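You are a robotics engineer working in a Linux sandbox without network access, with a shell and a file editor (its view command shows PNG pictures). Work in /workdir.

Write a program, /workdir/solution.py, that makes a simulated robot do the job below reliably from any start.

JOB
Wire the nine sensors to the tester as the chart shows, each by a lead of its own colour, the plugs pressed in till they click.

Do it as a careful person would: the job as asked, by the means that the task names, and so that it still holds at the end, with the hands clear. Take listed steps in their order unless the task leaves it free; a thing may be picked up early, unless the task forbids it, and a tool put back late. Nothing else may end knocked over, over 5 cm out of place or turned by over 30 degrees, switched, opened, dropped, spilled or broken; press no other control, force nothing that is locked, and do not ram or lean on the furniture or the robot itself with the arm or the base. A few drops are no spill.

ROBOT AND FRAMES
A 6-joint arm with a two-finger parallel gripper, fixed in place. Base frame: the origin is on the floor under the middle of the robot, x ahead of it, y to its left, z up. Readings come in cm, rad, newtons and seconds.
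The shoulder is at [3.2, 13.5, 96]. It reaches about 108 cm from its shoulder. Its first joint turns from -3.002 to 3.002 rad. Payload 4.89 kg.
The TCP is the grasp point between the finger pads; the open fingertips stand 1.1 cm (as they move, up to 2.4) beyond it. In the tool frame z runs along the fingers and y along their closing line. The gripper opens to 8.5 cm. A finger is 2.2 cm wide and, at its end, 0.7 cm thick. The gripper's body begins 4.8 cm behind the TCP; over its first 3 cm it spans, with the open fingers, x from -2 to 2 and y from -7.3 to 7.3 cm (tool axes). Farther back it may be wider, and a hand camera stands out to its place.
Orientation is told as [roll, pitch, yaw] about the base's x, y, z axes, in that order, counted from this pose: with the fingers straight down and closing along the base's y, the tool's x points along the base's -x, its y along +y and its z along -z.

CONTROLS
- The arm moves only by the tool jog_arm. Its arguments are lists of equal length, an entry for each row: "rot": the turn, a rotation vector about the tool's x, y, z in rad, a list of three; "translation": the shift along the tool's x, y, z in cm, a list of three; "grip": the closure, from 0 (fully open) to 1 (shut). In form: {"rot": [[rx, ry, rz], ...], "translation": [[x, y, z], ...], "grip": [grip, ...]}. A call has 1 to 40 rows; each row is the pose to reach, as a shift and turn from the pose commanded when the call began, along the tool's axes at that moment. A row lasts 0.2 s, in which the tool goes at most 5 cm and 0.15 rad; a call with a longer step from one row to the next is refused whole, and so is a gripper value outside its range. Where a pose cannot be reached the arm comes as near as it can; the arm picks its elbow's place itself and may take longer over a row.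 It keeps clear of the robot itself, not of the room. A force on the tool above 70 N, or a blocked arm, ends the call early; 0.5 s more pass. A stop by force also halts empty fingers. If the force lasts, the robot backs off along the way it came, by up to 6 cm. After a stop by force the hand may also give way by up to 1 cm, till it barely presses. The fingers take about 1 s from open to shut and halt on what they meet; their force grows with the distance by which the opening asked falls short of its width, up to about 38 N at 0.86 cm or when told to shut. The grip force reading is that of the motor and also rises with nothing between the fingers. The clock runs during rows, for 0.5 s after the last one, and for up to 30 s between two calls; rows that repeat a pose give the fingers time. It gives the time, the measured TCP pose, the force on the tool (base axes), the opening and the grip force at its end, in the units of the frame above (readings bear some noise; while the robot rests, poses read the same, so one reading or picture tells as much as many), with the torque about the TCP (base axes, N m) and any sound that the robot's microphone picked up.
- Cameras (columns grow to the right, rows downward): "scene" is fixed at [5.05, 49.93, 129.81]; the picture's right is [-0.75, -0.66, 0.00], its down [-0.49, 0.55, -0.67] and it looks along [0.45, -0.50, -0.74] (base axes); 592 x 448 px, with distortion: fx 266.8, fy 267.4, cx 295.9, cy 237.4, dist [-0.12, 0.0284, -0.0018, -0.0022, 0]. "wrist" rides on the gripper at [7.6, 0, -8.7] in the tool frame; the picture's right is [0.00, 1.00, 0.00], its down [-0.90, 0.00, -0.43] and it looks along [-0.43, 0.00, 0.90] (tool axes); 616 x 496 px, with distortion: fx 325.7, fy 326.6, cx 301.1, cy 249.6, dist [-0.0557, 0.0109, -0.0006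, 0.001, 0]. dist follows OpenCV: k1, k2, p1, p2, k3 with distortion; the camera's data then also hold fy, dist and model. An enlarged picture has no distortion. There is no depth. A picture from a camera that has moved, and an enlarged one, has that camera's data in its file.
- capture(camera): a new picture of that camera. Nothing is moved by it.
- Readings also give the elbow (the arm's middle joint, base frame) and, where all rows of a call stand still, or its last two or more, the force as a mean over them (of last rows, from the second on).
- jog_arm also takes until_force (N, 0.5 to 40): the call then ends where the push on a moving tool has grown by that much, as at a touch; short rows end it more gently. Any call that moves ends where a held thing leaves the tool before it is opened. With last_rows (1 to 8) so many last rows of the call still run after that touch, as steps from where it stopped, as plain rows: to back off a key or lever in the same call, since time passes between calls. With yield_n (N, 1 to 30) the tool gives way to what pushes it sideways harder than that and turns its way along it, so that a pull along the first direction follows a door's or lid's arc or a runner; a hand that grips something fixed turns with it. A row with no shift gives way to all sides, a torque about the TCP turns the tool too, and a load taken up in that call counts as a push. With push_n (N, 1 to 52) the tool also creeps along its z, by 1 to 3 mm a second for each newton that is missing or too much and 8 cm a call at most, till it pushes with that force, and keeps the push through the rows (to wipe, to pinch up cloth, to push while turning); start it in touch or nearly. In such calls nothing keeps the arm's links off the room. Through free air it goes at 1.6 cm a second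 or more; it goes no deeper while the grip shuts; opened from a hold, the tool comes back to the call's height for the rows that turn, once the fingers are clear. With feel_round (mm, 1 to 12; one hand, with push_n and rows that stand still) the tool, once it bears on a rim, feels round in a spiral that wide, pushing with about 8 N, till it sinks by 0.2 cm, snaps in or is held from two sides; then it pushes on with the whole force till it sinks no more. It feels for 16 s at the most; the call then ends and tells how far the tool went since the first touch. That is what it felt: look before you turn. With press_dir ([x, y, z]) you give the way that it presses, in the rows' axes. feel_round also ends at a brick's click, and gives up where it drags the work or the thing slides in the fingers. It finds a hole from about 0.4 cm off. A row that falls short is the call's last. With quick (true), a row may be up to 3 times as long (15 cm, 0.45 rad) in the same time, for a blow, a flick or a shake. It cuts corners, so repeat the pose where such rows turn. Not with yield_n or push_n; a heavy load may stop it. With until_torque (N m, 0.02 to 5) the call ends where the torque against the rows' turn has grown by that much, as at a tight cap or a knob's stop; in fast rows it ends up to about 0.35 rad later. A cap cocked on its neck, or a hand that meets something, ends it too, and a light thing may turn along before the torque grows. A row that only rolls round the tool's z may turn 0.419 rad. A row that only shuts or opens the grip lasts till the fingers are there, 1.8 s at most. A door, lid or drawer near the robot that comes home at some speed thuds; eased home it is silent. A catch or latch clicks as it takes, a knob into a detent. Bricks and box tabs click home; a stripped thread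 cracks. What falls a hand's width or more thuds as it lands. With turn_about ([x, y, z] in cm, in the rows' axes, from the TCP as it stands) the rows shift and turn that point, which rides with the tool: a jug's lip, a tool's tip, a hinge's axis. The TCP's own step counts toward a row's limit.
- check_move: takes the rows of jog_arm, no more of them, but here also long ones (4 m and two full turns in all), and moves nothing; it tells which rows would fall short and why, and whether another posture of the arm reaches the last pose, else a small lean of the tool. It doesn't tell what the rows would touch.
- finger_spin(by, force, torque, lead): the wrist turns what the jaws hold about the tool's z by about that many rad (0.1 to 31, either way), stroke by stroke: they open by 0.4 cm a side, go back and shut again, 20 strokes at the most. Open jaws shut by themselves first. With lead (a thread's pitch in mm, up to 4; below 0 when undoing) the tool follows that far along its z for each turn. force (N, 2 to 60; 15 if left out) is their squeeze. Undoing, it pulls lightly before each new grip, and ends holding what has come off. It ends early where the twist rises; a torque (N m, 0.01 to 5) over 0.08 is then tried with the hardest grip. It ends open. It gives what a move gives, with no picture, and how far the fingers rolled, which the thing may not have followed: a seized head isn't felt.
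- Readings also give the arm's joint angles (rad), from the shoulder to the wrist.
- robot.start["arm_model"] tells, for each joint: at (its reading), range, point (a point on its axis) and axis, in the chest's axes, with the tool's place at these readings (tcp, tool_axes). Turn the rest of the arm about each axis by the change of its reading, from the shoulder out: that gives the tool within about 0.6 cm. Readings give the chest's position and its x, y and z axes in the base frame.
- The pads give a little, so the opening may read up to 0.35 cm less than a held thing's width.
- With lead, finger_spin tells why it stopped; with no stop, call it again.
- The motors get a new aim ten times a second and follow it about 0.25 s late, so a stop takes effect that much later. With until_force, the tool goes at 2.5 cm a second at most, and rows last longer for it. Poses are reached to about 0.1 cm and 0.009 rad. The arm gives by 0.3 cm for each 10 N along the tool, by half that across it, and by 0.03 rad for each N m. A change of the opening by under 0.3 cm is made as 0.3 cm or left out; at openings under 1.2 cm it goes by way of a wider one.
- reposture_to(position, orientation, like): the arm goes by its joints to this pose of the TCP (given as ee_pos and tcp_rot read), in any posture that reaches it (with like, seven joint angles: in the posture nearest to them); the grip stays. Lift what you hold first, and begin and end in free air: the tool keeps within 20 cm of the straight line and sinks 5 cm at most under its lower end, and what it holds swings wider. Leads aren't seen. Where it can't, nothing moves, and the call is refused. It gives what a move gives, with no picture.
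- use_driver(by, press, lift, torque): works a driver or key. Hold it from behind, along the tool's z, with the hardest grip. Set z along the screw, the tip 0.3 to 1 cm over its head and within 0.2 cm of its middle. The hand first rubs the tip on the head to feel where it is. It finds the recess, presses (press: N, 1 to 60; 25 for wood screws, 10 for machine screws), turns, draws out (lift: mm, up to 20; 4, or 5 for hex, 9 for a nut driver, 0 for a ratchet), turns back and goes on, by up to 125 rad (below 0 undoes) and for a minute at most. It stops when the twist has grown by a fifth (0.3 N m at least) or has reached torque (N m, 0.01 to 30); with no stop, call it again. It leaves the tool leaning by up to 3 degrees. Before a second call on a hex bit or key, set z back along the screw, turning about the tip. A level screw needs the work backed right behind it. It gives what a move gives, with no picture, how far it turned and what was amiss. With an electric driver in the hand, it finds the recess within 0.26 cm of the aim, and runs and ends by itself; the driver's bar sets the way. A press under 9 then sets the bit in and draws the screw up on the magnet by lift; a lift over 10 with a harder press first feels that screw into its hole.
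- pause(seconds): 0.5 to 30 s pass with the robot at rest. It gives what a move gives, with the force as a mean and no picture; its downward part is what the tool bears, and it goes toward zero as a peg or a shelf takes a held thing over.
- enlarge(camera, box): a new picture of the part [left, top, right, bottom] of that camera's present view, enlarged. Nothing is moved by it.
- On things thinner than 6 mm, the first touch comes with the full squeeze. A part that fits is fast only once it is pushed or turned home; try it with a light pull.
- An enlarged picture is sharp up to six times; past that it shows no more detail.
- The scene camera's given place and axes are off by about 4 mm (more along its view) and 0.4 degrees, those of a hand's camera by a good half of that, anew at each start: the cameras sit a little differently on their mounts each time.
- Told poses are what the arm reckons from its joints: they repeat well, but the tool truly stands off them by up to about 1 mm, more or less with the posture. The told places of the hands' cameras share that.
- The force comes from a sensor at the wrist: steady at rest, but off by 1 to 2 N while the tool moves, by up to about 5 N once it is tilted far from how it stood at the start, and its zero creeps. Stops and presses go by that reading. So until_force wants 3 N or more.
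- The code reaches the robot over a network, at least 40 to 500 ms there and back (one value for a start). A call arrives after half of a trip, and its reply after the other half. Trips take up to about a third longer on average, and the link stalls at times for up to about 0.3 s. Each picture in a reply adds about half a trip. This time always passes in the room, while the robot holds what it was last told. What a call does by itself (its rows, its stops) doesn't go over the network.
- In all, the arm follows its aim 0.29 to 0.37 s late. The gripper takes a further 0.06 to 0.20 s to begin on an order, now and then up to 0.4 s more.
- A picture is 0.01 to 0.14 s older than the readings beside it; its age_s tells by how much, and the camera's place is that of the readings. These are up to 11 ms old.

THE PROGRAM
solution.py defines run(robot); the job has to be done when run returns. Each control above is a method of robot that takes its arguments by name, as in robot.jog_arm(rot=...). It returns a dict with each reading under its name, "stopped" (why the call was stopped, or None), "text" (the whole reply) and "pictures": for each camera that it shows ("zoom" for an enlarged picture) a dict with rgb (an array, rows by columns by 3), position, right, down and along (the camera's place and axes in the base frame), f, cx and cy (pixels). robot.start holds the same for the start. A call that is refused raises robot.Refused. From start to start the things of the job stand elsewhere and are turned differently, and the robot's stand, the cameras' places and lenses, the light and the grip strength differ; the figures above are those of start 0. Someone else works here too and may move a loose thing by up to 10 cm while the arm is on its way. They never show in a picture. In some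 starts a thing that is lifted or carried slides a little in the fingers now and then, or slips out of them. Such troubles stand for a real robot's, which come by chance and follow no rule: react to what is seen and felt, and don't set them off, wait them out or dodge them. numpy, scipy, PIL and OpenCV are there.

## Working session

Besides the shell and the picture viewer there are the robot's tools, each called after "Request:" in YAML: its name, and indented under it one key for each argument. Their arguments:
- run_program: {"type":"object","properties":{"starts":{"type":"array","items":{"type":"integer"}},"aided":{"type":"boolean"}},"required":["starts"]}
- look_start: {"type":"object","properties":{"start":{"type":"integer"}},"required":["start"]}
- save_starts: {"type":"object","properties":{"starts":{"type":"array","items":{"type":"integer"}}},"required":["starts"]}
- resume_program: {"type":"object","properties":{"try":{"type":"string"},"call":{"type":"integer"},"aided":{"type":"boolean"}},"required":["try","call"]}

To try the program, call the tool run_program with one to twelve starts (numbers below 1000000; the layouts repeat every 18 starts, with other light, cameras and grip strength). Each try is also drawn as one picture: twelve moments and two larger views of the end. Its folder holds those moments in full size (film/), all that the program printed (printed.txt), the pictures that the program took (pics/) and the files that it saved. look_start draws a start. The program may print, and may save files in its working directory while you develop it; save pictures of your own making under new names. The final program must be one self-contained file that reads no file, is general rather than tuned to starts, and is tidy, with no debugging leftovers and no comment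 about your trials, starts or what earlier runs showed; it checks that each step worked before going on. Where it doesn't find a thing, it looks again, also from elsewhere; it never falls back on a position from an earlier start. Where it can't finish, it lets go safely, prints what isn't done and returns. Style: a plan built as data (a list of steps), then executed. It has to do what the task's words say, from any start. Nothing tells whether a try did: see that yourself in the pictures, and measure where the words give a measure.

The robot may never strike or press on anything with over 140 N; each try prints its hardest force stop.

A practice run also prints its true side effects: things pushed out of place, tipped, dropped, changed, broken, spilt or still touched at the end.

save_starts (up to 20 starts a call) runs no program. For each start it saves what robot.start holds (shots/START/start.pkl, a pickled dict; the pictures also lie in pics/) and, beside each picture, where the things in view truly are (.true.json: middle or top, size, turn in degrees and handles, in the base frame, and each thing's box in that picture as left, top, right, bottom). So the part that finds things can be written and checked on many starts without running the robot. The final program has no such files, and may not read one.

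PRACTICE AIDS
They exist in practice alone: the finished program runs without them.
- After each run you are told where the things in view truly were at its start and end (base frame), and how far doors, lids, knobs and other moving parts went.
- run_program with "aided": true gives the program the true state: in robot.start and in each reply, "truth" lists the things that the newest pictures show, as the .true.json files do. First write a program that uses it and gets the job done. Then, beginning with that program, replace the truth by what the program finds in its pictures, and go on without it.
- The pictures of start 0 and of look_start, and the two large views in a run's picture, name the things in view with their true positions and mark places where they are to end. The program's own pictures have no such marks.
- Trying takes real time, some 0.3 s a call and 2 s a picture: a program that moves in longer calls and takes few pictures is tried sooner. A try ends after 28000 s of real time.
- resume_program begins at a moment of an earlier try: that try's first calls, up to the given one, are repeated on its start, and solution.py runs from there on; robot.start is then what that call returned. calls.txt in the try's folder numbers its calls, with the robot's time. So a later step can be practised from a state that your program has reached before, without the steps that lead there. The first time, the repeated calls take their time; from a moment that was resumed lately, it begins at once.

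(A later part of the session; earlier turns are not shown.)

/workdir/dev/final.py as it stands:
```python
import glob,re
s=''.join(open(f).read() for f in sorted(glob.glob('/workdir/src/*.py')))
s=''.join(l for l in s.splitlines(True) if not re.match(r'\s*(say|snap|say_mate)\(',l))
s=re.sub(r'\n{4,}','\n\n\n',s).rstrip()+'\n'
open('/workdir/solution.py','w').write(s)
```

```bash
cd /workdir && cat src/a_head.py src/j_run.py && sed -n 1,330p src/i_job.py
```

```text
"""Wire nine sensors to a tester with patch leads, as the chart behind the tester shows.

The wrist camera surveys the sockets and reads the chart. For each line of the chart the robot then
takes a lead of that colour by one plug, lays the other plug down in front of the sensors, presses the
first into the sensor, picks the second up and presses it into the tester.

Units are cm, rad and N. A pose is a pair (position, rotation matrix) in the base frame.
"""
import contextlib
import copy
import itertools
from dataclasses import dataclass, field, replace

import cv2
import numpy as np
from scipy import ndimage, optimize
from scipy.spatial.transform import Rotation

UP = np.array([0.0, 0.0, 1.0])
TOOL_DOWN = np.diag([-1.0, 1.0, -1.0])

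# The things of the job.
COLOURS = ("red", "yellow", "blue")
ROW_COLOURS = {"sensor": COLOURS * 3, "tester": tuple(c for c in COLOURS for _ in range(3))}
ROW_LABELS = {"sensor": "123456789", "tester": "ABCDEFGHJ"}
ROW_HEIGHT = {"sensor": 6.64, "tester": 7.02}    # socket mouths above the bench
EYE_RADIUS = {"sensor": 0.35, "tester": 0.7}     # uncoloured middle of a socket's coloured ring
PITCH = 4.0
BENCH_Z = 74.0
HALF_BODY = np.array([0.7, 0.7, 1.4])            # a plug's body; its z points to the pin
BODY_ROUNDING = 0.2
PIN = 1.0
BOOT = 1.0
CABLE = 29.0

# The hand.
PAD_CORNER = np.array([1.1, 0.0, 2.4])           # a fingertip's corner on the camera's side
BETWEEN_PADS = np.array([-0.5, 0.0, 2.3])        # where a held plug's centre usually is
FINGER = 0.7                                     # a fingertip's thickness
FULL_OPENING = 8.5


class Trouble(Exception):
    """A step did not work."""


class Missing(Trouble):
    """A thing was not found in a search of the whole bench."""


def unit(v):
    v = np.asarray(v, float)
    return v / np.linalg.norm(v, axis=-1, keepdims=True)


def turn(vector):
    return cv2.Rodrigues(np.asarray(vector, float))[0]


def turn_between(a, b):
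    """The rotation vector, in the axes of a, that turns a into b."""
    return Rotation.from_matrix(a.T @ b).as_rotvec()


def heading(yaw):
    return np.array([np.cos(yaw), np.sin(yaw), 0.0])


def yaw_of(v):
    return float(np.arctan2(v[1], v[0]))


def wrap(angle):
    return (angle + np.pi) % (2 * np.pi) - np.pi


def tool_axes(yaw, pitch=0.0, roll=0.0):
    return Rotation.from_euler("xyz", [roll, pitch, yaw]).as_matrix() @ TOOL_DOWN




def run(robot):
    job = Job(robot)
    try:
        job.survey()
    except Trouble as trouble:
        print(f"Nothing is wired: {trouble}.")
        return

    wires = [Wire(sensor, job.bench.chart.wiring[sensor]) for sensor in choose_order(job.bench)]
    wiring = [(f"Wiring {wire}", job.connect, wire) for wire in wires]
    # The later rounds only make good what failed or what the check found loose.
    plan = [*wiring, ("Checking the plugs", job.check)] * 4 + [("Parking", job.park)]
    for name, action, *arguments in plan:
        try:
            action(*arguments)
        except Trouble as trouble:
            print(f"{name}: {trouble}.")

    undone = [str(wire) for wire in wires if not job.is_wired(wire)]
    print(f"Not wired or not fully home: {', '.join(undone)}." if undone else "All nine sensors are wired.")
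# ---------------------------------------------------------------- the job

ZONES = ((13, 31), (-9, 32), (-12, 0), (-9, -32), (13, -31))     # parts of the bench, behind and left of the sensors
RACK_ZONES = ((4, 11), (4, -11))
ATTEMPTS = 12
ENTERED = 0.45        # a pin that is this deep has found the hole
PROUD = 0.17          # a plug that stands this far above its seat is not home
SEARCH = 0.2 * np.array([[0, 0, 0], [0, 0, 0], [1, 0, 0], [-1, 0, 0], [0, 1, 0], [0, -1, 0]])     # for a hole
SWEEPS = np.radians([0, 90, -90, 180])      # the ways to sweep a socket, counted from the way to the other row


@dataclass
class Wire:
    """A line of the chart, with the lead that was taken for it."""
    sensor: int
    socket: int
    lead: Lead | None = None
    lanes: list = field(default_factory=list)         # the ways from the sensor to where the free plug has been laid
    strangers: list = field(default_factory=list)     # the other leads' plugs that lay on the bench the last time
    reach: float = 21.0                               # how far from the sensor the free plug came to lie
    misses: int = 0                                   # attempts at it since then

    @property
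    def lane(self):
        return self.lanes[-1]

    @property
    def colour(self):
        return ROW_COLOURS["sensor"][self.sensor]

    @property
    def ends(self):
        return [("sensor", self.sensor), ("tester", self.socket)]

    def __str__(self):
        return f"{ROW_LABELS['sensor'][self.sensor]}-{ROW_LABELS['tester'][self.socket]}"


class Job:
    def __init__(self, robot):
        self.arm = Arm(robot)
        self.bench = None
        self.held = None          # the plug between the fingers, in the tool's frame
        self.disturbed = []       # where leads were taken up or laid down since the map was last brought up to date
        self.eye_offsets = []     # where the camera saw sockets, from where they were expected
        self.proud = {}           # for the sockets whose plugs were seen not to be home, by how much
        self.pushed = set()       # those of them whose plugs were only pushed on the last time
        self.sweeps = []          # the sockets whose tops were swept, once for each time
        self.checked = False      # whether nothing was touched since the plugs were last looked at

    # Moving

    def go(self, *goals, **options):
        arrived = self.arm.move(*goals, **options)
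        self.check_grip()
        if not arrived:
            say("  STOP", self.arm.force, self.arm.reading["stopped"] and self.arm.reading["stopped"][:60], self.arm.pose[0], np.degrees(self.arm.reading["tcp_rot"]).round())
            raise Trouble("something is in the way")

    def feel(self, *goals):
        """Go slowly, and give up if the hand or its lead catches on something."""
        self.go(*goals, until_force=7)

    def travel(self, goal):
        way = self.bench.route(self.arm.aim, goal, max(self.arm.opening, self.arm.width))
        (self.feel if self.held else self.go)(*way)

    def check_grip(self):
        if self.held and self.arm.width < 1.1:
            self.held = None
            self.disturbed.append(self.arm.pose[0])
            raise Trouble("the plug slipped out of the fingers")

    def work_free(self, start, last_resorts=()):
        """Raise the hand from about a pose, giving slack and trying another way whenever a cable hooks it."""
        arm = self.arm
        ways = list(ways_out(self.bench, start, arm.width))
        for low, limit in [(way, 5) for way in ways] + [(ways[0], limit) for limit in last_resorts]:
            slack = [raised(arm.aim, min(0.0, low[0][2] - arm.aim[0][2]))] * bool(arm.reading["stopped"])
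            arm.move(*slack, low, until_force=limit + 1)
            if not arm.reading["stopped"]:
                arm.move(self.bench.within_reach(raised(low, 13)), until_force=limit)
            if not arm.reading["stopped"]:
                return
            say("  RETREAT stop", arm.pose[0], arm.force)
        raise Trouble("the hand is caught")

    def withdraw(self):
        """Open the fingers and take the hand away."""
        arm = self.arm
        self.held = None
        arm.set_opening(np.clip(arm.width + 0.8, GRASP_OPENING, WIDE_OPENING))
        if arm.aim[0][2] < BENCH_Z + 26:
            self.work_free(arm.aim, (12, 30))

    def let_go(self):
        """Lower what the hand holds till it rests on something, and take the hand away."""
        if self.held:
            self.disturbed.append(self.arm.aim[0])
            self.arm.move(raised(self.arm.aim, BENCH_Z + 2 - self.arm.aim[0][2]), until_force=6)
        self.withdraw()

    # Looking

    def view_of(self, target, distance, yaw, pitch=0.1):
        """A picture of a place, from the asked side or else from where the arm can go."""
        poses = [viewpoint(target, distance + more, y, p) for more in (0, 6, 12) for y in (yaw, yaw_of(target))
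                 for p in (pitch, pitch - 0.2, pitch - 0.4, pitch - 0.6, pitch - 0.8)]
        pose = next((p for p in poses if self.bench.clearance(p, self.arm.opening, arches=True) > 2), None)
        if pose is None:
            raise Trouble("there is no place to look from")
        self.travel(pose)
        return self.arm.look()

    def find_rack(self):
        """Look from above, first where the scene camera suggests, till both rows of sockets are in view."""
        arm = self.arm
        places = [70 * heading(bearing) + BENCH_Z * UP for bearing in (0, 0.4, 0.8, 0.2, -0.4, -0.8, -0.2)]
        centre = work_centre(View(arm.robot.start["pictures"]["scene"]))
        if centre is not None:
            places = [turn(swing * UP) @ centre for swing in (0, 0.15, -0.15)] + places
        for place in places:
            place = min(np.linalg.norm(place[:2]), 78) * heading(yaw_of(place)) + (BENCH_Z + 7) * UP
            arm.move(viewpoint(place, 42, yaw_of(place), 0))
            view = arm.look()
            rows = find_rows(view)
            if len(rows) == 2 and np.linalg.norm(rows["sensor"].local(rows["tester"].middle)[:2] - [10.5, 0]) < 5:
                return view, rows
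        raise Trouble("the sensors and the tester were not found")

    def survey(self):
        """Measure the sockets, read the chart and map the loose leads."""
        arm = self.arm
        view, rows = self.find_rack()
        views, row = [view], rows["sensor"]
        back, left, _ = row.axes.T
        for swivel in (0, 0.25, -0.25, 0.5):
            for target, distance, yaw, pitch in ((row.middle + 3 * back - 6 * left, 29, -1.0, 0.0),
                                                 (row.middle + 3 * back + 6 * left, 29, 1.0, 0.0),
                                                 (row.middle + 22 * back + 5 * UP, 42, 0.0, -0.6)):
                arm.move(viewpoint(target, distance + 8 * abs(swivel), row.yaw + yaw + swivel, pitch))
                views.append(arm.look())
            try:
                sheet = views[-1]
                self.bench = Bench(arm.linkage, rows, read_chart(sheet, rows["tester"]))
                views += [self.view_of(self.bench.place(*zone, 0), 44, row.yaw, 0.0) for zone in ZONES]
                rows, arm.mount = adjust(views, rows)
                self.bench = Bench(arm.linkage, rows, read_chart(sheet, rows["tester"]))
            except Trouble as trouble:
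                print(f"Looking again: {trouble}.")
                continue
            for view in views[:1] + views[-len(ZONES):]:
                self.bench.update(view)
            return
        raise Trouble("the sockets and the chart could not be measured")

    def look_over(self, place):
        """Bring the map up to date around a place."""
        back, left, _ = self.bench.frame.local(place)
        target = self.bench.place(np.clip(back, -12, 13 if abs(left) > 20 else -8), left, 0)
        self.bench.update(self.view_of(target, 38, self.bench.frame.yaw))

    def measure(self, colour, place, yaw, pitch=0.4, top=2.0):
        """The loose plugs of a colour around a place and up to a height above the bench, seen from two sides."""
        target = np.array([*place[:2], BENCH_Z + top / 2])
        views = [self.view_of(target, 31, yaw + swivel, pitch) for swivel in (0.5, -0.5)]
        return plugs_in_space(views, colour, BENCH_Z + np.arange(0.7, top, 0.4), np.arange(0, min(top / 2, 1.6), 0.25),
                              lambda at: (self.bench.distance(at) > 0.4) & (np.linalg.norm(at - target, axis=-1) < 16))

    def find_lead(self, wire):
        """Choose a loose lead for a wire, searching the bench and the rack if the map has none."""
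        bench = self.bench
        while self.disturbed:
            self.look_over(self.disturbed.pop())
        searches = [(zone, False) for zone in ZONES] + [(zone, True) for zone in ZONES + RACK_ZONES]
        while (lead := choose_lead(bench, wire.sensor)[1]) is None:
            if not searches:
                raise Missing("no lead of that colour can be got at")
            zone, closely = searches.pop(0)
            place = bench.place(*zone, 0)
            if closely:
                bench.loose += self.measure(wire.colour, place, yaw_of(place), -0.4, 11)
            else:
                self.look_over(place)
        return lead

    def find_free_plug(self, wire):
        """The other plug of the lead that is in a wire's sensor, or None."""
        bench = self.bench
        anchor, socket = map(bench.socket, wire.ends)
        lanes = [wire.lane] + [heading(bench.frame.yaw + angle) for angle in (2.2, -2.2)]
        searches = [(anchor + 19 * lane, yaw_of(-lane)) for lane in lanes]
        searches.insert(0 if wire.lead.coiled else 1, (anchor, bench.frame.yaw, -0.6, 11))
        for place, *viewing in searches + [((anchor + socket) / 2, bench.frame.yaw, -0.2, 11)]:
            plugs = [plug for plug in self.measure(wire.colour, place, *viewing)
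                     if np.linalg.norm(plug.tail - anchor) < CABLE and not any(map(plug.matches, wire.strangers))]
            for plug in sorted(plugs, key=lambda plug: np.linalg.norm(plug.centre - place) + 20 * bench.mapped(plug)):
                middle = bench.place(-3, bench.frame.local((anchor + plug.centre) / 2)[1], 0)
                if joined(self.view_of(middle, 42, bench.frame.yaw), plug, seated_plug(wire.colour, anchor)):
                    return plug
                say("  UNJOINED", bench.frame.local(plug.centre))
            # Other cables may hide this one; a single new plug on the lane or by the sensor is the lead's own.
            new = [plug for plug in plugs if not bench.mapped(plug)]
            if len(new) == 1 and any(np.linalg.norm((new[0].centre - anchor - along * wire.lane)[:2]) < 6
                                     for along in (0, 20)):
                return new[0]
        return None

    def see_closely(self, plug):
        seen = plug_up_close(self.arm.look_closely(plug.centre), plug)
        if seen is None:
            raise Trouble("the plug is not where it was")
        return seen

    def inspect(self):
        """Measure how the plug sits in the fingers. Gives the picture, and whether it showed the plug."""
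        arm = self.arm
        view = arm.look_closely(arm.pose[0] + arm.pose[1] @ [-0.4, 0, 2.6])
        seen = gripped_plug(view, arm.pose, self.held, np.pi / 4 * (arm.width > SQUARE_GRIP))
        self.held = seen or self.held
        return view, seen is not None

    # Handling

    def close_on(self, plug):
        """Shut the fingers on a plug. Tells whether they met it."""
        self.arm.set_opening(0.0)
        self.held = plug.seen_from(self.arm.pose) if 1.15 < self.arm.width < 2.1 else None
        return self.held is not None

    def approach(self, plug, wished_lean, crowded):
        """Bring the open hand over a loose plug. Gives the plug as it is seen from there, and the grasp for it."""
        arm, bench = self.arm, self.bench
        for _ in range(3):
            grasp = choose_grasp(bench, plug, wished_lean)
            if grasp is None:
                raise Trouble("the hand cannot get at the plug")
            grasp = grasp if crowded else widened(bench, plug, grasp)
            near, arm.opening = grasp.pose(plug, 2), grasp.opening
            if np.linalg.norm(arm.aim[0] - near[0]) > 4 or np.linalg.norm(turn_between(arm.aim[1], near[1])) > 0.6:
                self.travel(bench.within_reach(raised(near, 6)))
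            self.feel(near)
            seen = self.see_closely(plug)
            say("pick", np.degrees(grasp.lean), grasp.cost, np.linalg.norm(seen.tip - plug.tip), bench.frame.local(seen.centre), seen.way)
            settled, plug = np.linalg.norm([seen.tip - plug.tip, seen.tail - plug.tail]) < 0.8, seen
            if settled:
                break
        return plug, grasp

    def draw_aside(self, plug):
        """Take a plug by its pin and lay it clear of its neighbours. Gives it as it lies there."""
        arm = self.arm
        swivel, shift = choose_pinch(self.bench, plug)
        axes = pinch_pose(plug, swivel)[1]
        self.withdraw()
        self.travel(self.bench.within_reach((plug.centre - 4 * axes[:, 0] + 5 * UP, axes)))
        plug = self.see_closely(plug)
        short, pose = pinch_pose(plug, swivel, 1.3), pinch_pose(plug, swivel)
        arm.set_opening(PIN_OPENING)
        self.feel(raised(short, 2.5), short, pose)
        snap(plug.tip, 60)
        arm.set_opening(0.0)
        say("PINCH", arm.width, shift)
        goal = pose[0] + shift, pose[1]
        self.feel(raised(pose, 2), raised(goal, 2), raised(goal, 0.2))
        snap(plug.tip, 60)
        self.withdraw()
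        return replace(plug, centre=plug.centre + shift)

    def pick(self, plug, wished_lean):
        """Grasp a loose plug and lift it a little. If the fingers find no room beside it, it is drawn aside."""
        arm = self.arm
        for crowded in (False, True):
            plug, grasp = self.approach(self.draw_aside(plug) if crowded else plug, wished_lean, crowded)
            pose = grasp.pose(plug)
            arm.move(grasp.pose(plug, 1.6), pose, until_force=6)
            if np.linalg.norm(arm.pose[0] - pose[0]) < 0.6 and self.close_on(plug):
                self.feel(grasp.pose(plug, 2))
                return
            say("  MISS", arm.pose[0] - pose[0], arm.width)
        raise Trouble("the fingers did not get hold of the plug")

    def secure(self, wire, wished_lean):
        """See that the held plug sits so that it can be pressed in.

        If it does not, it is set down, and the hand swings round it with the fingers too near for it to turn."""
        arm = self.arm
        if self.inspect()[1] and self.held.fit_to_press:
            return
        plug = self.set_down(wire)
        grasp = choose_grasp(self.bench, plug, wished_lean)
        for _ in range(3 if grasp else 0):
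            leans = np.linspace(arm.linkage.angles(arm.aim)[1], grasp.lean, 4)
            self.held = None
            arm.set_opening(arm.width + 0.45)
            arm.move(*(replace(grasp, lean=lean, opening=arm.opening).pose(plug) for lean in leans), until_force=7)
            say("REGRIP", np.degrees(grasp.lean), grasp.cost, arm.reading["stopped"])
            snap(plug.tip, 60)
            if not (self.close_on(plug) and self.inspect()[1]):
                break
            plug = self.held.carried(arm.pose)
            if self.held.fit_to_press:
                self.feel(grasp.pose(plug, 2))
                return
        self.withdraw()
        raise Trouble("the plug sits badly in the fingers")

    def hoist(self, place):
        """Lift the held lead off the place where it lies till it hangs free in front of the sensors."""
        arm, bench = self.arm, self.bench
        yaw = arm.linkage.angles(arm.aim)[0]
        back, left, _ = bench.frame.local(place)
        front = bench.place(-11, left, 0)
        # A lead that lies among the sockets has to come straight up, or its plug wedges between them.
        routes = [(bench.place(4, np.clip(left + aside, -20, 20), 0), HANG + 20) for aside in (0, 10, -10)]
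        if back < -3 or abs(left) > 23:
            routes.insert(0, (place if back > -11 and abs(left) > 23 else front, HANG + 5))
        start = raised(arm.aim, -1.3)
        for over, height in routes[:1] + routes:
            try:
                self.feel(bench.within_reach(raised(arm.aim, 5)),
                          *(hanging_pose(bench, self.held, at, height, yaw) for at in (over, front)))
                return
            except Trouble:
                if self.held is None:
                    raise
                if arm.aim[0][2] < start[0][2] + 14:
                    self.work_free(start)
                else:
                    self.feel(raised(arm.aim, -8))
```

```bash
cd /workdir && sed -n 331,710p src/i_job.py
```

```text
        raise Trouble("the lead is caught")

    def shake_off(self):
        """Shake the held lead low over the bench beside the rack, to be rid of another that may ride on it."""
        arm, bench = self.arm, self.bench
        self.hoist(self.under_cable())
        place = bench.place(0, np.copysign(33, bench.frame.local(self.under_cable())[1]), 19)
        upright = hanging_pose(bench, self.held, place, HANG + 5, arm.linkage.angles(arm.aim)[0])
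        if pose := shaking_pose(bench, self.held, place, upright):
            self.disturbed.append(place)
            self.go(upright, raised(pose, 11), eased=True)
            for low, high in ((0, 8), (9, 22)):
                self.go(raised(pose, low), step=2)
                snap(place - 5 * UP, 230)
                arm.jog([raised(pose, high), raised(pose, low)] * 5, quick=True)
                say("  SHAKE", arm.reading["stopped"], arm.reading.get("heard"))
            self.go(raised(pose, 13), upright, eased=True)
            snap(place - 5 * UP, 230)

    def trail(self, touchdown, toward, height, yaw):
        """Set the hanging plug down and draw the lead out from there, coming down to a height."""
        def hanging(place, level):
            return hanging_pose(self.bench, self.held, place, level, yaw)

        self.go(hanging(touchdown, HANG + 5), eased=True)
        self.go(hanging(touchdown, HANG + 1), hanging(touchdown + (toward - touchdown) / 4, HANG - 4),
                hanging(toward, height), step=2, eased=True)

    def under_cable(self):
        """Roughly where the held lead lies or hangs."""
        arm = self.arm
        return self.held.carried(arm.pose).centre + (LOOP + 1) * heading(arm.linkage.angles(arm.aim)[0])

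    def set_down(self, wire):
        """Bring the held plug down where it is easy to grasp, and give it as it lies there."""
        arm, bench = self.arm, self.bench
        if wire.ends[0] in bench.seated:
            side = np.sign(wire.lane @ bench.frame.axes[:, 1])
            place = bench.socket(wire.ends[0]) + bench.frame.axes @ [-11.5, side * np.sqrt(wire.reach ** 2 - 144), 0]
            way = heading(bench.frame.yaw - side * np.radians(74))
        else:
            self.hoist(self.under_cable())
            place, way = choose_spot(bench, self.under_cable())
            self.disturbed.append(place)
            bench.marks.append((place, -5))      # the cable bends at the held end, which then no longer lies well
            self.trail(place + 22 * way, place + (LOOP + 2) * way, 14, yaw_of(way))
        plug = level_plug(wire.colour, [*place[:2], BENCH_Z + HALF_BODY[0]], -way)
        axes = tool_axes(yaw_of(way), np.clip(self.held.lean, -0.6, 0.85))
        pose = plug.centre - axes @ self.held.centre, axes
        self.travel(raised(pose, 3))
        arm.move(raised(pose, 0.2), until_force=7)
        return plug

    def in_hole(self):
        """Whether the held plug's pin stands in a hole, as told by a small move aside."""
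        arm = self.arm
        arm.move(arm.pose)
        (position, axes), force = arm.aim, arm.force
        arm.move((position + 0.4 * axes[:, 1], axes))
        resistance = (force - arm.force) @ axes[:, 1]
        say("  HOLE", resistance)
        arm.move((position, axes))
        return resistance > 4

    def push_shoulder(self, mouth):
        """Push the plug in a socket on with the fingertips behind its body, which bears more than a grip does.

        If it does not click, it ends gripped as usual."""
        arm, axes = self.arm, self.arm.aim[1]
        held, self.held = plug_in_hand(self.held.colour, self.held.lean), None
        shoulder = mouth + 2 * HALF_BODY[2] * UP - axes @ PAD_CORNER, axes
        arm.set_opening(2.0)
        arm.move(raised(shoulder, 0.8), until_force=10)
        arm.set_opening(0.3)
        for beyond in (1.3, 2.1):
            arm.move(raised(shoulder, -beyond), step=0.25)
            say("  SHOULDER", arm.width, (arm.pose[0] - shoulder[0]), arm.force, arm.clicked)
            if arm.clicked:
                break
        snap(mouth, 80)
        arm.move(raised(shoulder, 0.3))
        if not arm.clicked:
            pose = mouth - 0.7 * PIN * UP - axes @ held.tip, axes
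            arm.set_opening(GRASP_OPENING)
            arm.move(pose, until_force=10)
            if not self.close_on(held.carried(pose)):
                self.disturbed.append(mouth)
                raise Trouble("the plug fell out of the socket")

    def push_home(self, mouth, insist):
        """Push the held plug down into the socket under it, and lift it again unless it clicks. Gives its depth.

        It goes on harder than a grip bears if it is to insist, or if the plug slides in the fingers."""
        def depth():
            say("  push", 0.3, self.held.carried(arm.pose).tip - mouth, arm.force, arm.clicked)
            return (mouth - self.held.carried(arm.pose).tip)[2]

        arm = self.arm
        arm.clicked = False
        flush = arm.aim[0] + mouth - self.held.carried(arm.pose).tip, arm.aim[1]
        # The first push only feels for the hole.
        arm.move(raised(flush, 0.3), raised(flush, -PIN - 0.3), step=0.25, until_force=10)
        if (sunk := depth()) > 0 and not arm.clicked:
            arm.move(raised(flush, -sunk), raised(flush, -PIN - 1.2), step=0.25, until_force=35)
            sunk = depth()
        if arm.clicked:     # the click comes a little short of the seat
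            arm.move(raised(arm.pose, -1.1), step=0.3)
            self.go(raised(arm.pose, -0.05), step=1)
            if (sunk := depth()) > PIN + 0.13:
                self.push_shoulder(mouth)
        elif sunk > (ENTERED if insist else PIN) and self.in_hole():
            self.push_shoulder(mouth)
        if not arm.clicked:
            self.pull_out(2)
        return sunk

    def pull_out(self, height):
        goal = raised(self.arm.pose, height)
        if not self.arm.move(goal, step=0.3):     # the jerk of coming free may end the call
            self.go(goal, step=0.3)
        self.check_grip()

    def unwind(self, end, wished_yaw):
        """Lift the held plug from over a socket and turn the hand, to get the cable off its pin. Gives the new yaw."""
        arm, bench = self.arm, self.bench
        yaws = arm.linkage.angles(arm.aim)[0], choose_yaw(bench, self.held, end, wished_yaw)[1]
        say("  UNWIND", np.degrees(yaws))
        self.feel(*(bench.within_reach(upright_pose(self.held, bench.socket(end) + 13 * UP, yaw)) for yaw in yaws))
        return yaws[1]

    def sweep(self, end, yaw):
        """Draw the held plug's pin over a socket, each time another way, to push cables off it."""
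        def farthest(length):
            poses = [upright_pose(self.held, socket + part * way + 0.2 * UP, yaw) for part in np.linspace(length, 0, 9)]
            return next((pose for pose in poses if bench.clearance(pose, arm.width) > 0.1), poses[-1])

        arm, bench = self.arm, self.bench
        socket = bench.socket(end)
        way = heading(bench.frame.yaw + np.pi * (end[0] == "tester") + SWEEPS[self.sweeps.count(end) % len(SWEEPS)])
        self.sweeps.append(end)
        first, last, middle = map(farthest, (-3.2, 4.2, 0))
        arm.move(raised(first, 2.8), first, last, middle, until_force=6)
        say("  SWEEP", way, first[0] - middle[0], last[0] - middle[0], arm.pose[0] - middle[0], arm.force)
        self.go(raised(middle, 1), step=1)

    def press(self, end, yaw, sweep=False):
        """Bring the held plug down on a socket, press it in till it clicks, and let go."""
        def over(*places):
            poses = [upright_pose(self.held, socket + out * outside + height * UP, yaw) for out, height in places]
            return [pose for pose in poses[:-1] if bench.clearance(pose, arm.width, fingers=False) > 0.3] + poses[-1:]

        arm, bench = self.arm, self.bench
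        socket = bench.socket(end)
        other_yaws = [2 * bench.frame.yaw - yaw, bench.frame.yaw] if end[0] == "tester" else []
        # Coming to a sensor low and from the front, the hand pushes other cables aside instead of down on the socket.
        outside = -4 * bench.frame.axes[:, 0] * (end[0] == "sensor")
        misses = 0
        for attempt in range(9):
            for height in (5, 11):
                if attempt:
                    self.feel(*over((0, height - 3.5), (1, height)))
                view, seen = self.inspect()
                if known := seen or attempt == 0:
                    break
            if not (known and self.held.fit_to_press):
                raise Trouble("the plug has slid in the fingers")
            tangled = wound(view, self.held.carried(arm.pose))
            if attempt or sweep:
                self.sweep(end, yaw)
            else:
                self.feel(*over((1, 5), (1, 1.2), (0, 1.2)))
            view, _ = self.inspect()
            if other_yaws and tangled and wound(view, self.held.carried(arm.pose)):
                yaw = self.unwind(end, other_yaws.pop(0))
                continue
            pixel, frame = eye_pixel(view, socket, end[0], self.held.colour), turn(yaw * UP)
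            if pixel is not None:
                if attempt == 0 and covered(view, socket, self.held.colour):
                    say("  COVERED")
                    continue
                self.eye_offsets.append((view.at_height(pixel, socket[2]) - socket) @ frame)
            offset = np.median(self.eye_offsets[-3:] or [np.zeros(3)], 0) + SEARCH[misses % len(SEARCH)]
            mouth, insist = socket + frame @ offset, self.sweeps.count(end) >= len(SWEEPS)
            arm.move(upright_pose(self.held, mouth + 0.5 * UP, yaw), until_force=10)
            depth = self.push_home(mouth, insist)
            say("  DEPTH", depth, arm.clicked, offset)
            if not arm.clicked:
                misses += depth < ENTERED
            elif depth < PIN - PROUD and not insist:
                self.pull_out(2)
            else:
                bench.seated[end] = yaw
                self.withdraw()
                return
            snap(socket)
        raise Trouble("the plug did not click")

    def grip_seated(self, end):
        """Shut the fingers on the plug in a socket. Tells whether it is still there."""
        arm, bench = self.arm, self.bench
        socket, held = bench.socket(end), plug_in_hand(ROW_COLOURS[end[0]][end[1]], 1.05)
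        others = copy.copy(bench)
        others.seated = {other: yaw for other, yaw in bench.seated.items() if other != end}
        tip = socket + (self.proud.pop(end, 0.0) - PIN) * UP
        pose = upright_pose(held, tip, choose_yaw(others, held, end, bench.seated[end], square=True)[1])
        behind = backed(pose, 4)
        arm.opening = GRASP_OPENING
        self.travel(bench.within_reach(raised(behind, 12)))
        arm.move(behind, pose, until_force=9)
        if np.linalg.norm(arm.pose[0] - pose[0]) > 0.7:
            say("  STOP", arm.force, arm.pose[0] - pose[0])
            bench.seated[end] = bench.frame.yaw + wrap(bench.seated[end] - bench.frame.yaw + np.pi / 2)
            raise Trouble("the plug cannot be got at from this side")
        if not self.close_on(held.carried(pose)):
            del bench.seated[end]
        return self.held is not None

    def push_on(self):
        self.go(raised(self.arm.aim, -1.4), self.arm.aim, step=0.25)

    def unplug(self, end):
        if not (self.held or self.grip_seated(end)):
            raise Trouble("the plug is no longer in its socket")
        del self.bench.seated[end]
        self.pull_out(3)

    # Steps

    def plug_sensor(self, wire, place, lane=None, yaw=None):
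        """Lift the held lead off a place, lay its free plug on a lane and press the held one into the sensor."""
        bench = self.bench
        socket = bench.socket(wire.ends[0])
        if lane is None:
            _, lane, yaw = choose_lane(bench, wire.sensor, wire.lead, wire.lanes)
        wire.lanes.append(lane)
        wire.strangers, wire.misses = list(bench.loose), 0
        self.hoist(place)
        self.disturbed.append(socket + 20 * lane)
        length = min(28, -17.5 / (lane @ bench.frame.axes[:, 0]))
        slant = wrap(yaw_of(lane) - bench.frame.yaw)
        laying = bench.frame.yaw + np.sign(slant) * max(abs(slant) - 0.33, abs(yaw - bench.frame.yaw))
        self.trail(socket + length * lane, socket + 0.43 * length * lane, 15, laying)
        _, yaw = choose_yaw(bench, self.held, wire.ends[0], yaw)
        self.press(wire.ends[0], yaw)
        say("  yaw", np.degrees(yaw - bench.frame.yaw), "lane", np.degrees(wrap(yaw_of(wire.lane) - bench.frame.yaw)))

    def plug_tester(self, wire, plug):
        """Bring the free plug of the sensor's lead over the sensors and press it into the tester."""
        arm, bench = self.arm, self.bench
        anchor, socket = map(bench.socket, wire.ends)
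        if not wire.misses:
            wire.reach = np.clip(np.linalg.norm((plug.centre - anchor)[:2]) + 2, 16, 21)
        wire.misses += 1
        self.pick(plug, 50)
        self.secure(wire, 50)
        start = arm.linkage.angles(arm.aim)[0]
        homeward = yaw_of(socket - anchor) + np.copysign(np.pi, start - bench.frame.yaw)
        _, yaw = choose_yaw(bench, self.held, wire.ends[1], homeward)
        say("  yaw", np.degrees(yaw - bench.frame.yaw), "cost", _)
        halfway = np.array([*(anchor + arm.aim[0])[:2] / 2, socket[2] + 13])
        self.feel(raised(arm.aim, 2), upright_pose(self.held, halfway, (start + yaw) / 2),
                  bench.within_reach(upright_pose(self.held, socket + 13 * UP, yaw)))
        self.press(wire.ends[1], yaw)

    def lay_anew(self, wire, plug):
        """Take a lead out of its sensor to lay its free plug, which is None if it was not found, in a better place."""
        bench, end = self.bench, wire.ends[0]
        laid_badly = plug and not wire.misses and bench.frame.local(plug.centre)[0] > -8
        # Two corrections of a lane are tried, and then another lane.
        lane = correct_lane(bench, end, wire.lane, plug) if laid_badly and len(wire.lanes) % 3 else ()
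        self.unplug(end)
        say("UNPLUGGED")
        self.plug_sensor(wire, plug.centre if plug else self.under_cable(), *lane)

    def mend(self, end):
        """Push on a plug that is not home. If that was tried, a cable may be under it, and it is pressed in anew."""
        pushed = end in self.pushed
        self.pushed ^= {end}
        if not self.grip_seated(end):
            raise Trouble("the plug is no longer in its socket")
        say("MEND", end, pushed, self.arm.width)
        if pushed and self.arm.width < SQUARE_GRIP:
            self.unplug(end)
            self.press(end, self.arm.linkage.angles(self.arm.aim)[0], sweep=True)
        else:
            self.push_on()
            self.withdraw()

    def advance(self, wire):
        """Bring a wire one step on, from whatever state its lead is in."""
        bench = self.bench
        sensor, socket = wire.ends
        self.checked = False
        if sensor in bench.seated and socket in bench.seated:
            self.mend(sensor if sensor in self.proud else socket)
            return
        if sensor in bench.seated:
            plug = self.find_free_plug(wire)
            say_mate(bench, wire, plug)
            if plug and wire.misses < 3 and choose_grasp(bench, plug):
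                self.plug_tester(wire, plug)
            else:
                self.lay_anew(wire, plug)
            return
        if socket in bench.seated:
            self.unplug(socket)
        else:
            wire.lead = self.find_lead(wire)
            say("WIRE", wire, "curl", wire.lead.curl, wire.lead.coiled)
            self.disturbed.append(wire.lead.plug.centre)
            bench.marks.append((wire.lead.plug.centre, 3))
            crossed = bench.crossed(wire.lead)
            bench.take(replace(wire.lead, mate=None))
            self.pick(wire.lead.plug, 60)
            bench.take(wire.lead)
            if crossed:
                self.shake_off()
            self.secure(wire, 60)
        self.plug_sensor(wire, self.under_cable())

    def is_wired(self, wire):
        return all(end in self.bench.seated and end not in self.proud for end in wire.ends)

    def connect(self, wire):
        """Wire one sensor to its socket."""
        bench = self.bench
        bench.marks.clear()
        for _ in range(ATTEMPTS):
            try:
                if self.arm.latched < len(bench.seated):
                    self.check()
                if self.is_wired(wire):
                    return
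                self.advance(wire)
            except Missing:
                raise
            except Trouble as trouble:
                print(f"Another attempt at {wire}: {trouble}.")
                snap(self.arm.pose[0])
                if self.held and wire.ends[1] not in bench.seated:
                    with contextlib.suppress(Trouble):
                        self.set_down(wire)
                self.let_go()
        raise Trouble("it did not work in several attempts")

    def check(self):
        """Measure from several sides whether each plug is home. Feel for the hidden ones, and push them.

        So are the others pushed, the highest first, while more were heard to come out than are known to have."""
        arm, bench = self.arm, self.bench
        if self.checked and arm.latched >= len(bench.seated):
            return
        views = [self.view_of(bench.place(5, left, 9), 30, bench.frame.yaw + swivel, pitch)
                 for swivel, pitch, left in itertools.product((0.7, 0, -0.7), (-0.95, -0.5), (9, -9))]
        rises = {end: rise_of(views, seated_plug(ROW_COLOURS[end[0]][end[1]], bench.socket(end)))
                 for end in bench.seated}
        level = np.median([0.0, 0.0, *filter(np.isfinite, rises.values())])     # the error that all of them share
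        rises = {end: rise - level for end, rise in rises.items()}
        say("RISES", *(f"{k[0]}{i + 1}:{r:.2f}" for (k, i), r in sorted(rises.items()) if r > 0.08))
        self.proud = {end: rise for end, rise in rises.items() if PROUD < rise < np.inf}
        self.checked = not self.proud
        for end in sorted(rises, key=rises.get, reverse=True):
            if rises[end] == np.inf or arm.latched < len(bench.seated):
                say("RESEAT", end, arm.latched, len(bench.seated))
                with contextlib.suppress(Trouble):
                    if self.grip_seated(end):
                        self.push_on()
                self.withdraw()
        if arm.latched < len(bench.seated) and not self.proud:
            print("A plug was heard to come out, but was not found.")
        arm.latched = len(bench.seated)

    def park(self):
        self.let_go()
        self.travel((self.bench.place(-18, 0, 32), tool_axes(self.bench.frame.yaw)))
```

```bash
cd /workdir && python3 dev/final.py && python3 dev/lint.py -u; grep -nE "\b(say|snap|say_mate)\(" solution.py; awk 'length>120' solution.py | wc -l; wc -l solution.py; python3 -c "import ast;ast.parse(open('solution.py').read())"; cp solution.py bak/final_d.py; grep -nE "open\(|pickle|truth|import os" solution.py; sed -n 1,30p dev/mock.py
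```

```text
unused local colours in find_line
unused local wanted in find_line
unused local view in socket_sightings
unused local sockets in misses
unused local inked in read_chart
unused local sensor in read_chart
unused local pixels in thick_places
unused local across in probe
unused local views in spot_plugs
unused local some in spot_plugs
unused local eye in outline
unused local gripped in fit_plug
unused local body in misses
unused local self in rows
unused local axes in jog
unused local side in hand_spheres
unused local mouths in distance
unused local upright in route
unused local inward in route
unused local level in route
unused local extended in choose_order
unused local target in view_of
unused local distance in view_of
unused local yaw in view_of
unused local pitch in view_of
unused local yaw in measure
unused local pitch in measure
unused local views in check
unused local level in check
unused: ['run']
long lines: []
0
2036 solution.py
"""kinematic smoke test: python3 dev/mock.py layout [failure rate] [seed]"""
import os,sys
exec(open('/workdir/dev/env.py').read())
K=int(sys.argv[1]); P=float(sys.argv[2]) if len(sys.argv)>2 else 0; rng=np.random.default_rng(int(sys.argv[3]) if len(sys.argv)>3 else 0)
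D=f'/workdir/runs/012_start{K}'
say=lambda *a: None
exec(open('/workdir/solution.py').read())
os.makedirs(f'/workdir/tmp/mock{K}',exist_ok=True); os.chdir(f'/workdir/tmp/mock{K}'); open('say.txt','w')
B=load_bench(D); L0=list(B.loose); paint0=B.paint.copy(); PIC=pic(f'/workdir/shots/{K}/pics/000_wrist.png')
class Mock:
    class Refused(Exception): pass
    def __init__(s):
        s.start=log(D)[0][3]; s.start['pictures']={'wrist':PIC,'scene':pic(f'/workdir/shots/{K}/pics/000_scene.png')}; s.pose=pose_of(s.start)
    def jog_arm(s,rot,translation,grip,until_force=None,**k):
        p,R=s.pose; assert len(rot)<=40
        poses=[(p+R@t,R@turn(r)) for r,t in zip(rot,translation)]
        for a,b in zip([s.pose]+poses,poses): assert np.linalg.norm(a[0]-b[0])<=(15 if k.get("quick") else 5) and np.linalg.norm(turn_between(a[1],b[1]))<=0.15
        c=[B.clearance(q,2.6,fingers=False) for q in poses]
        if min(c)<0.3: q=poses[np.argmin(c)]; say('CLEAR',min(c),B.frame.local(q[0]).round(),np.degrees(B.linkage.angles(q)).round())
        s.pose=poses[-1]
        stop='x' if until_force and rng.random()<P/4 else None
        return dict(ee_pos=s.pose[0],tcp_rot=Rotation.from_matrix(s.pose[1]@TOOL_DOWN).as_euler('xyz'),ft_force=rng.normal(size=3)*8,width=(1.3 if rng.random()>P/8 else 0) if grip[-1]==1 else 8.5*(1-grip[-1]),heard='snap' if (until_force==35 or 0.9<grip[-1]<1) and rng.random()>P else None,stopped=stop,text='',clock=0)
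    def capture(s,camera,box=None):
        p,R=s.pose; q=dict(PIC,position=p+R@CAMERA,right=R@[0,1,0],down=R@[-.9,0,-.43],along=R@[-.43,0,.9])
        return dict(pictures={'wrist':q,'zoom':q})
    enlarge=capture
def survey(s): s.bench=B
Job.survey=survey
Bench.update=lambda s,v: P and (setattr(s,'loose',list(L0)))
if len(sys.argv)>2: choose_order=lambda b:[4,2,7,8,1,6,5,0,3]
```

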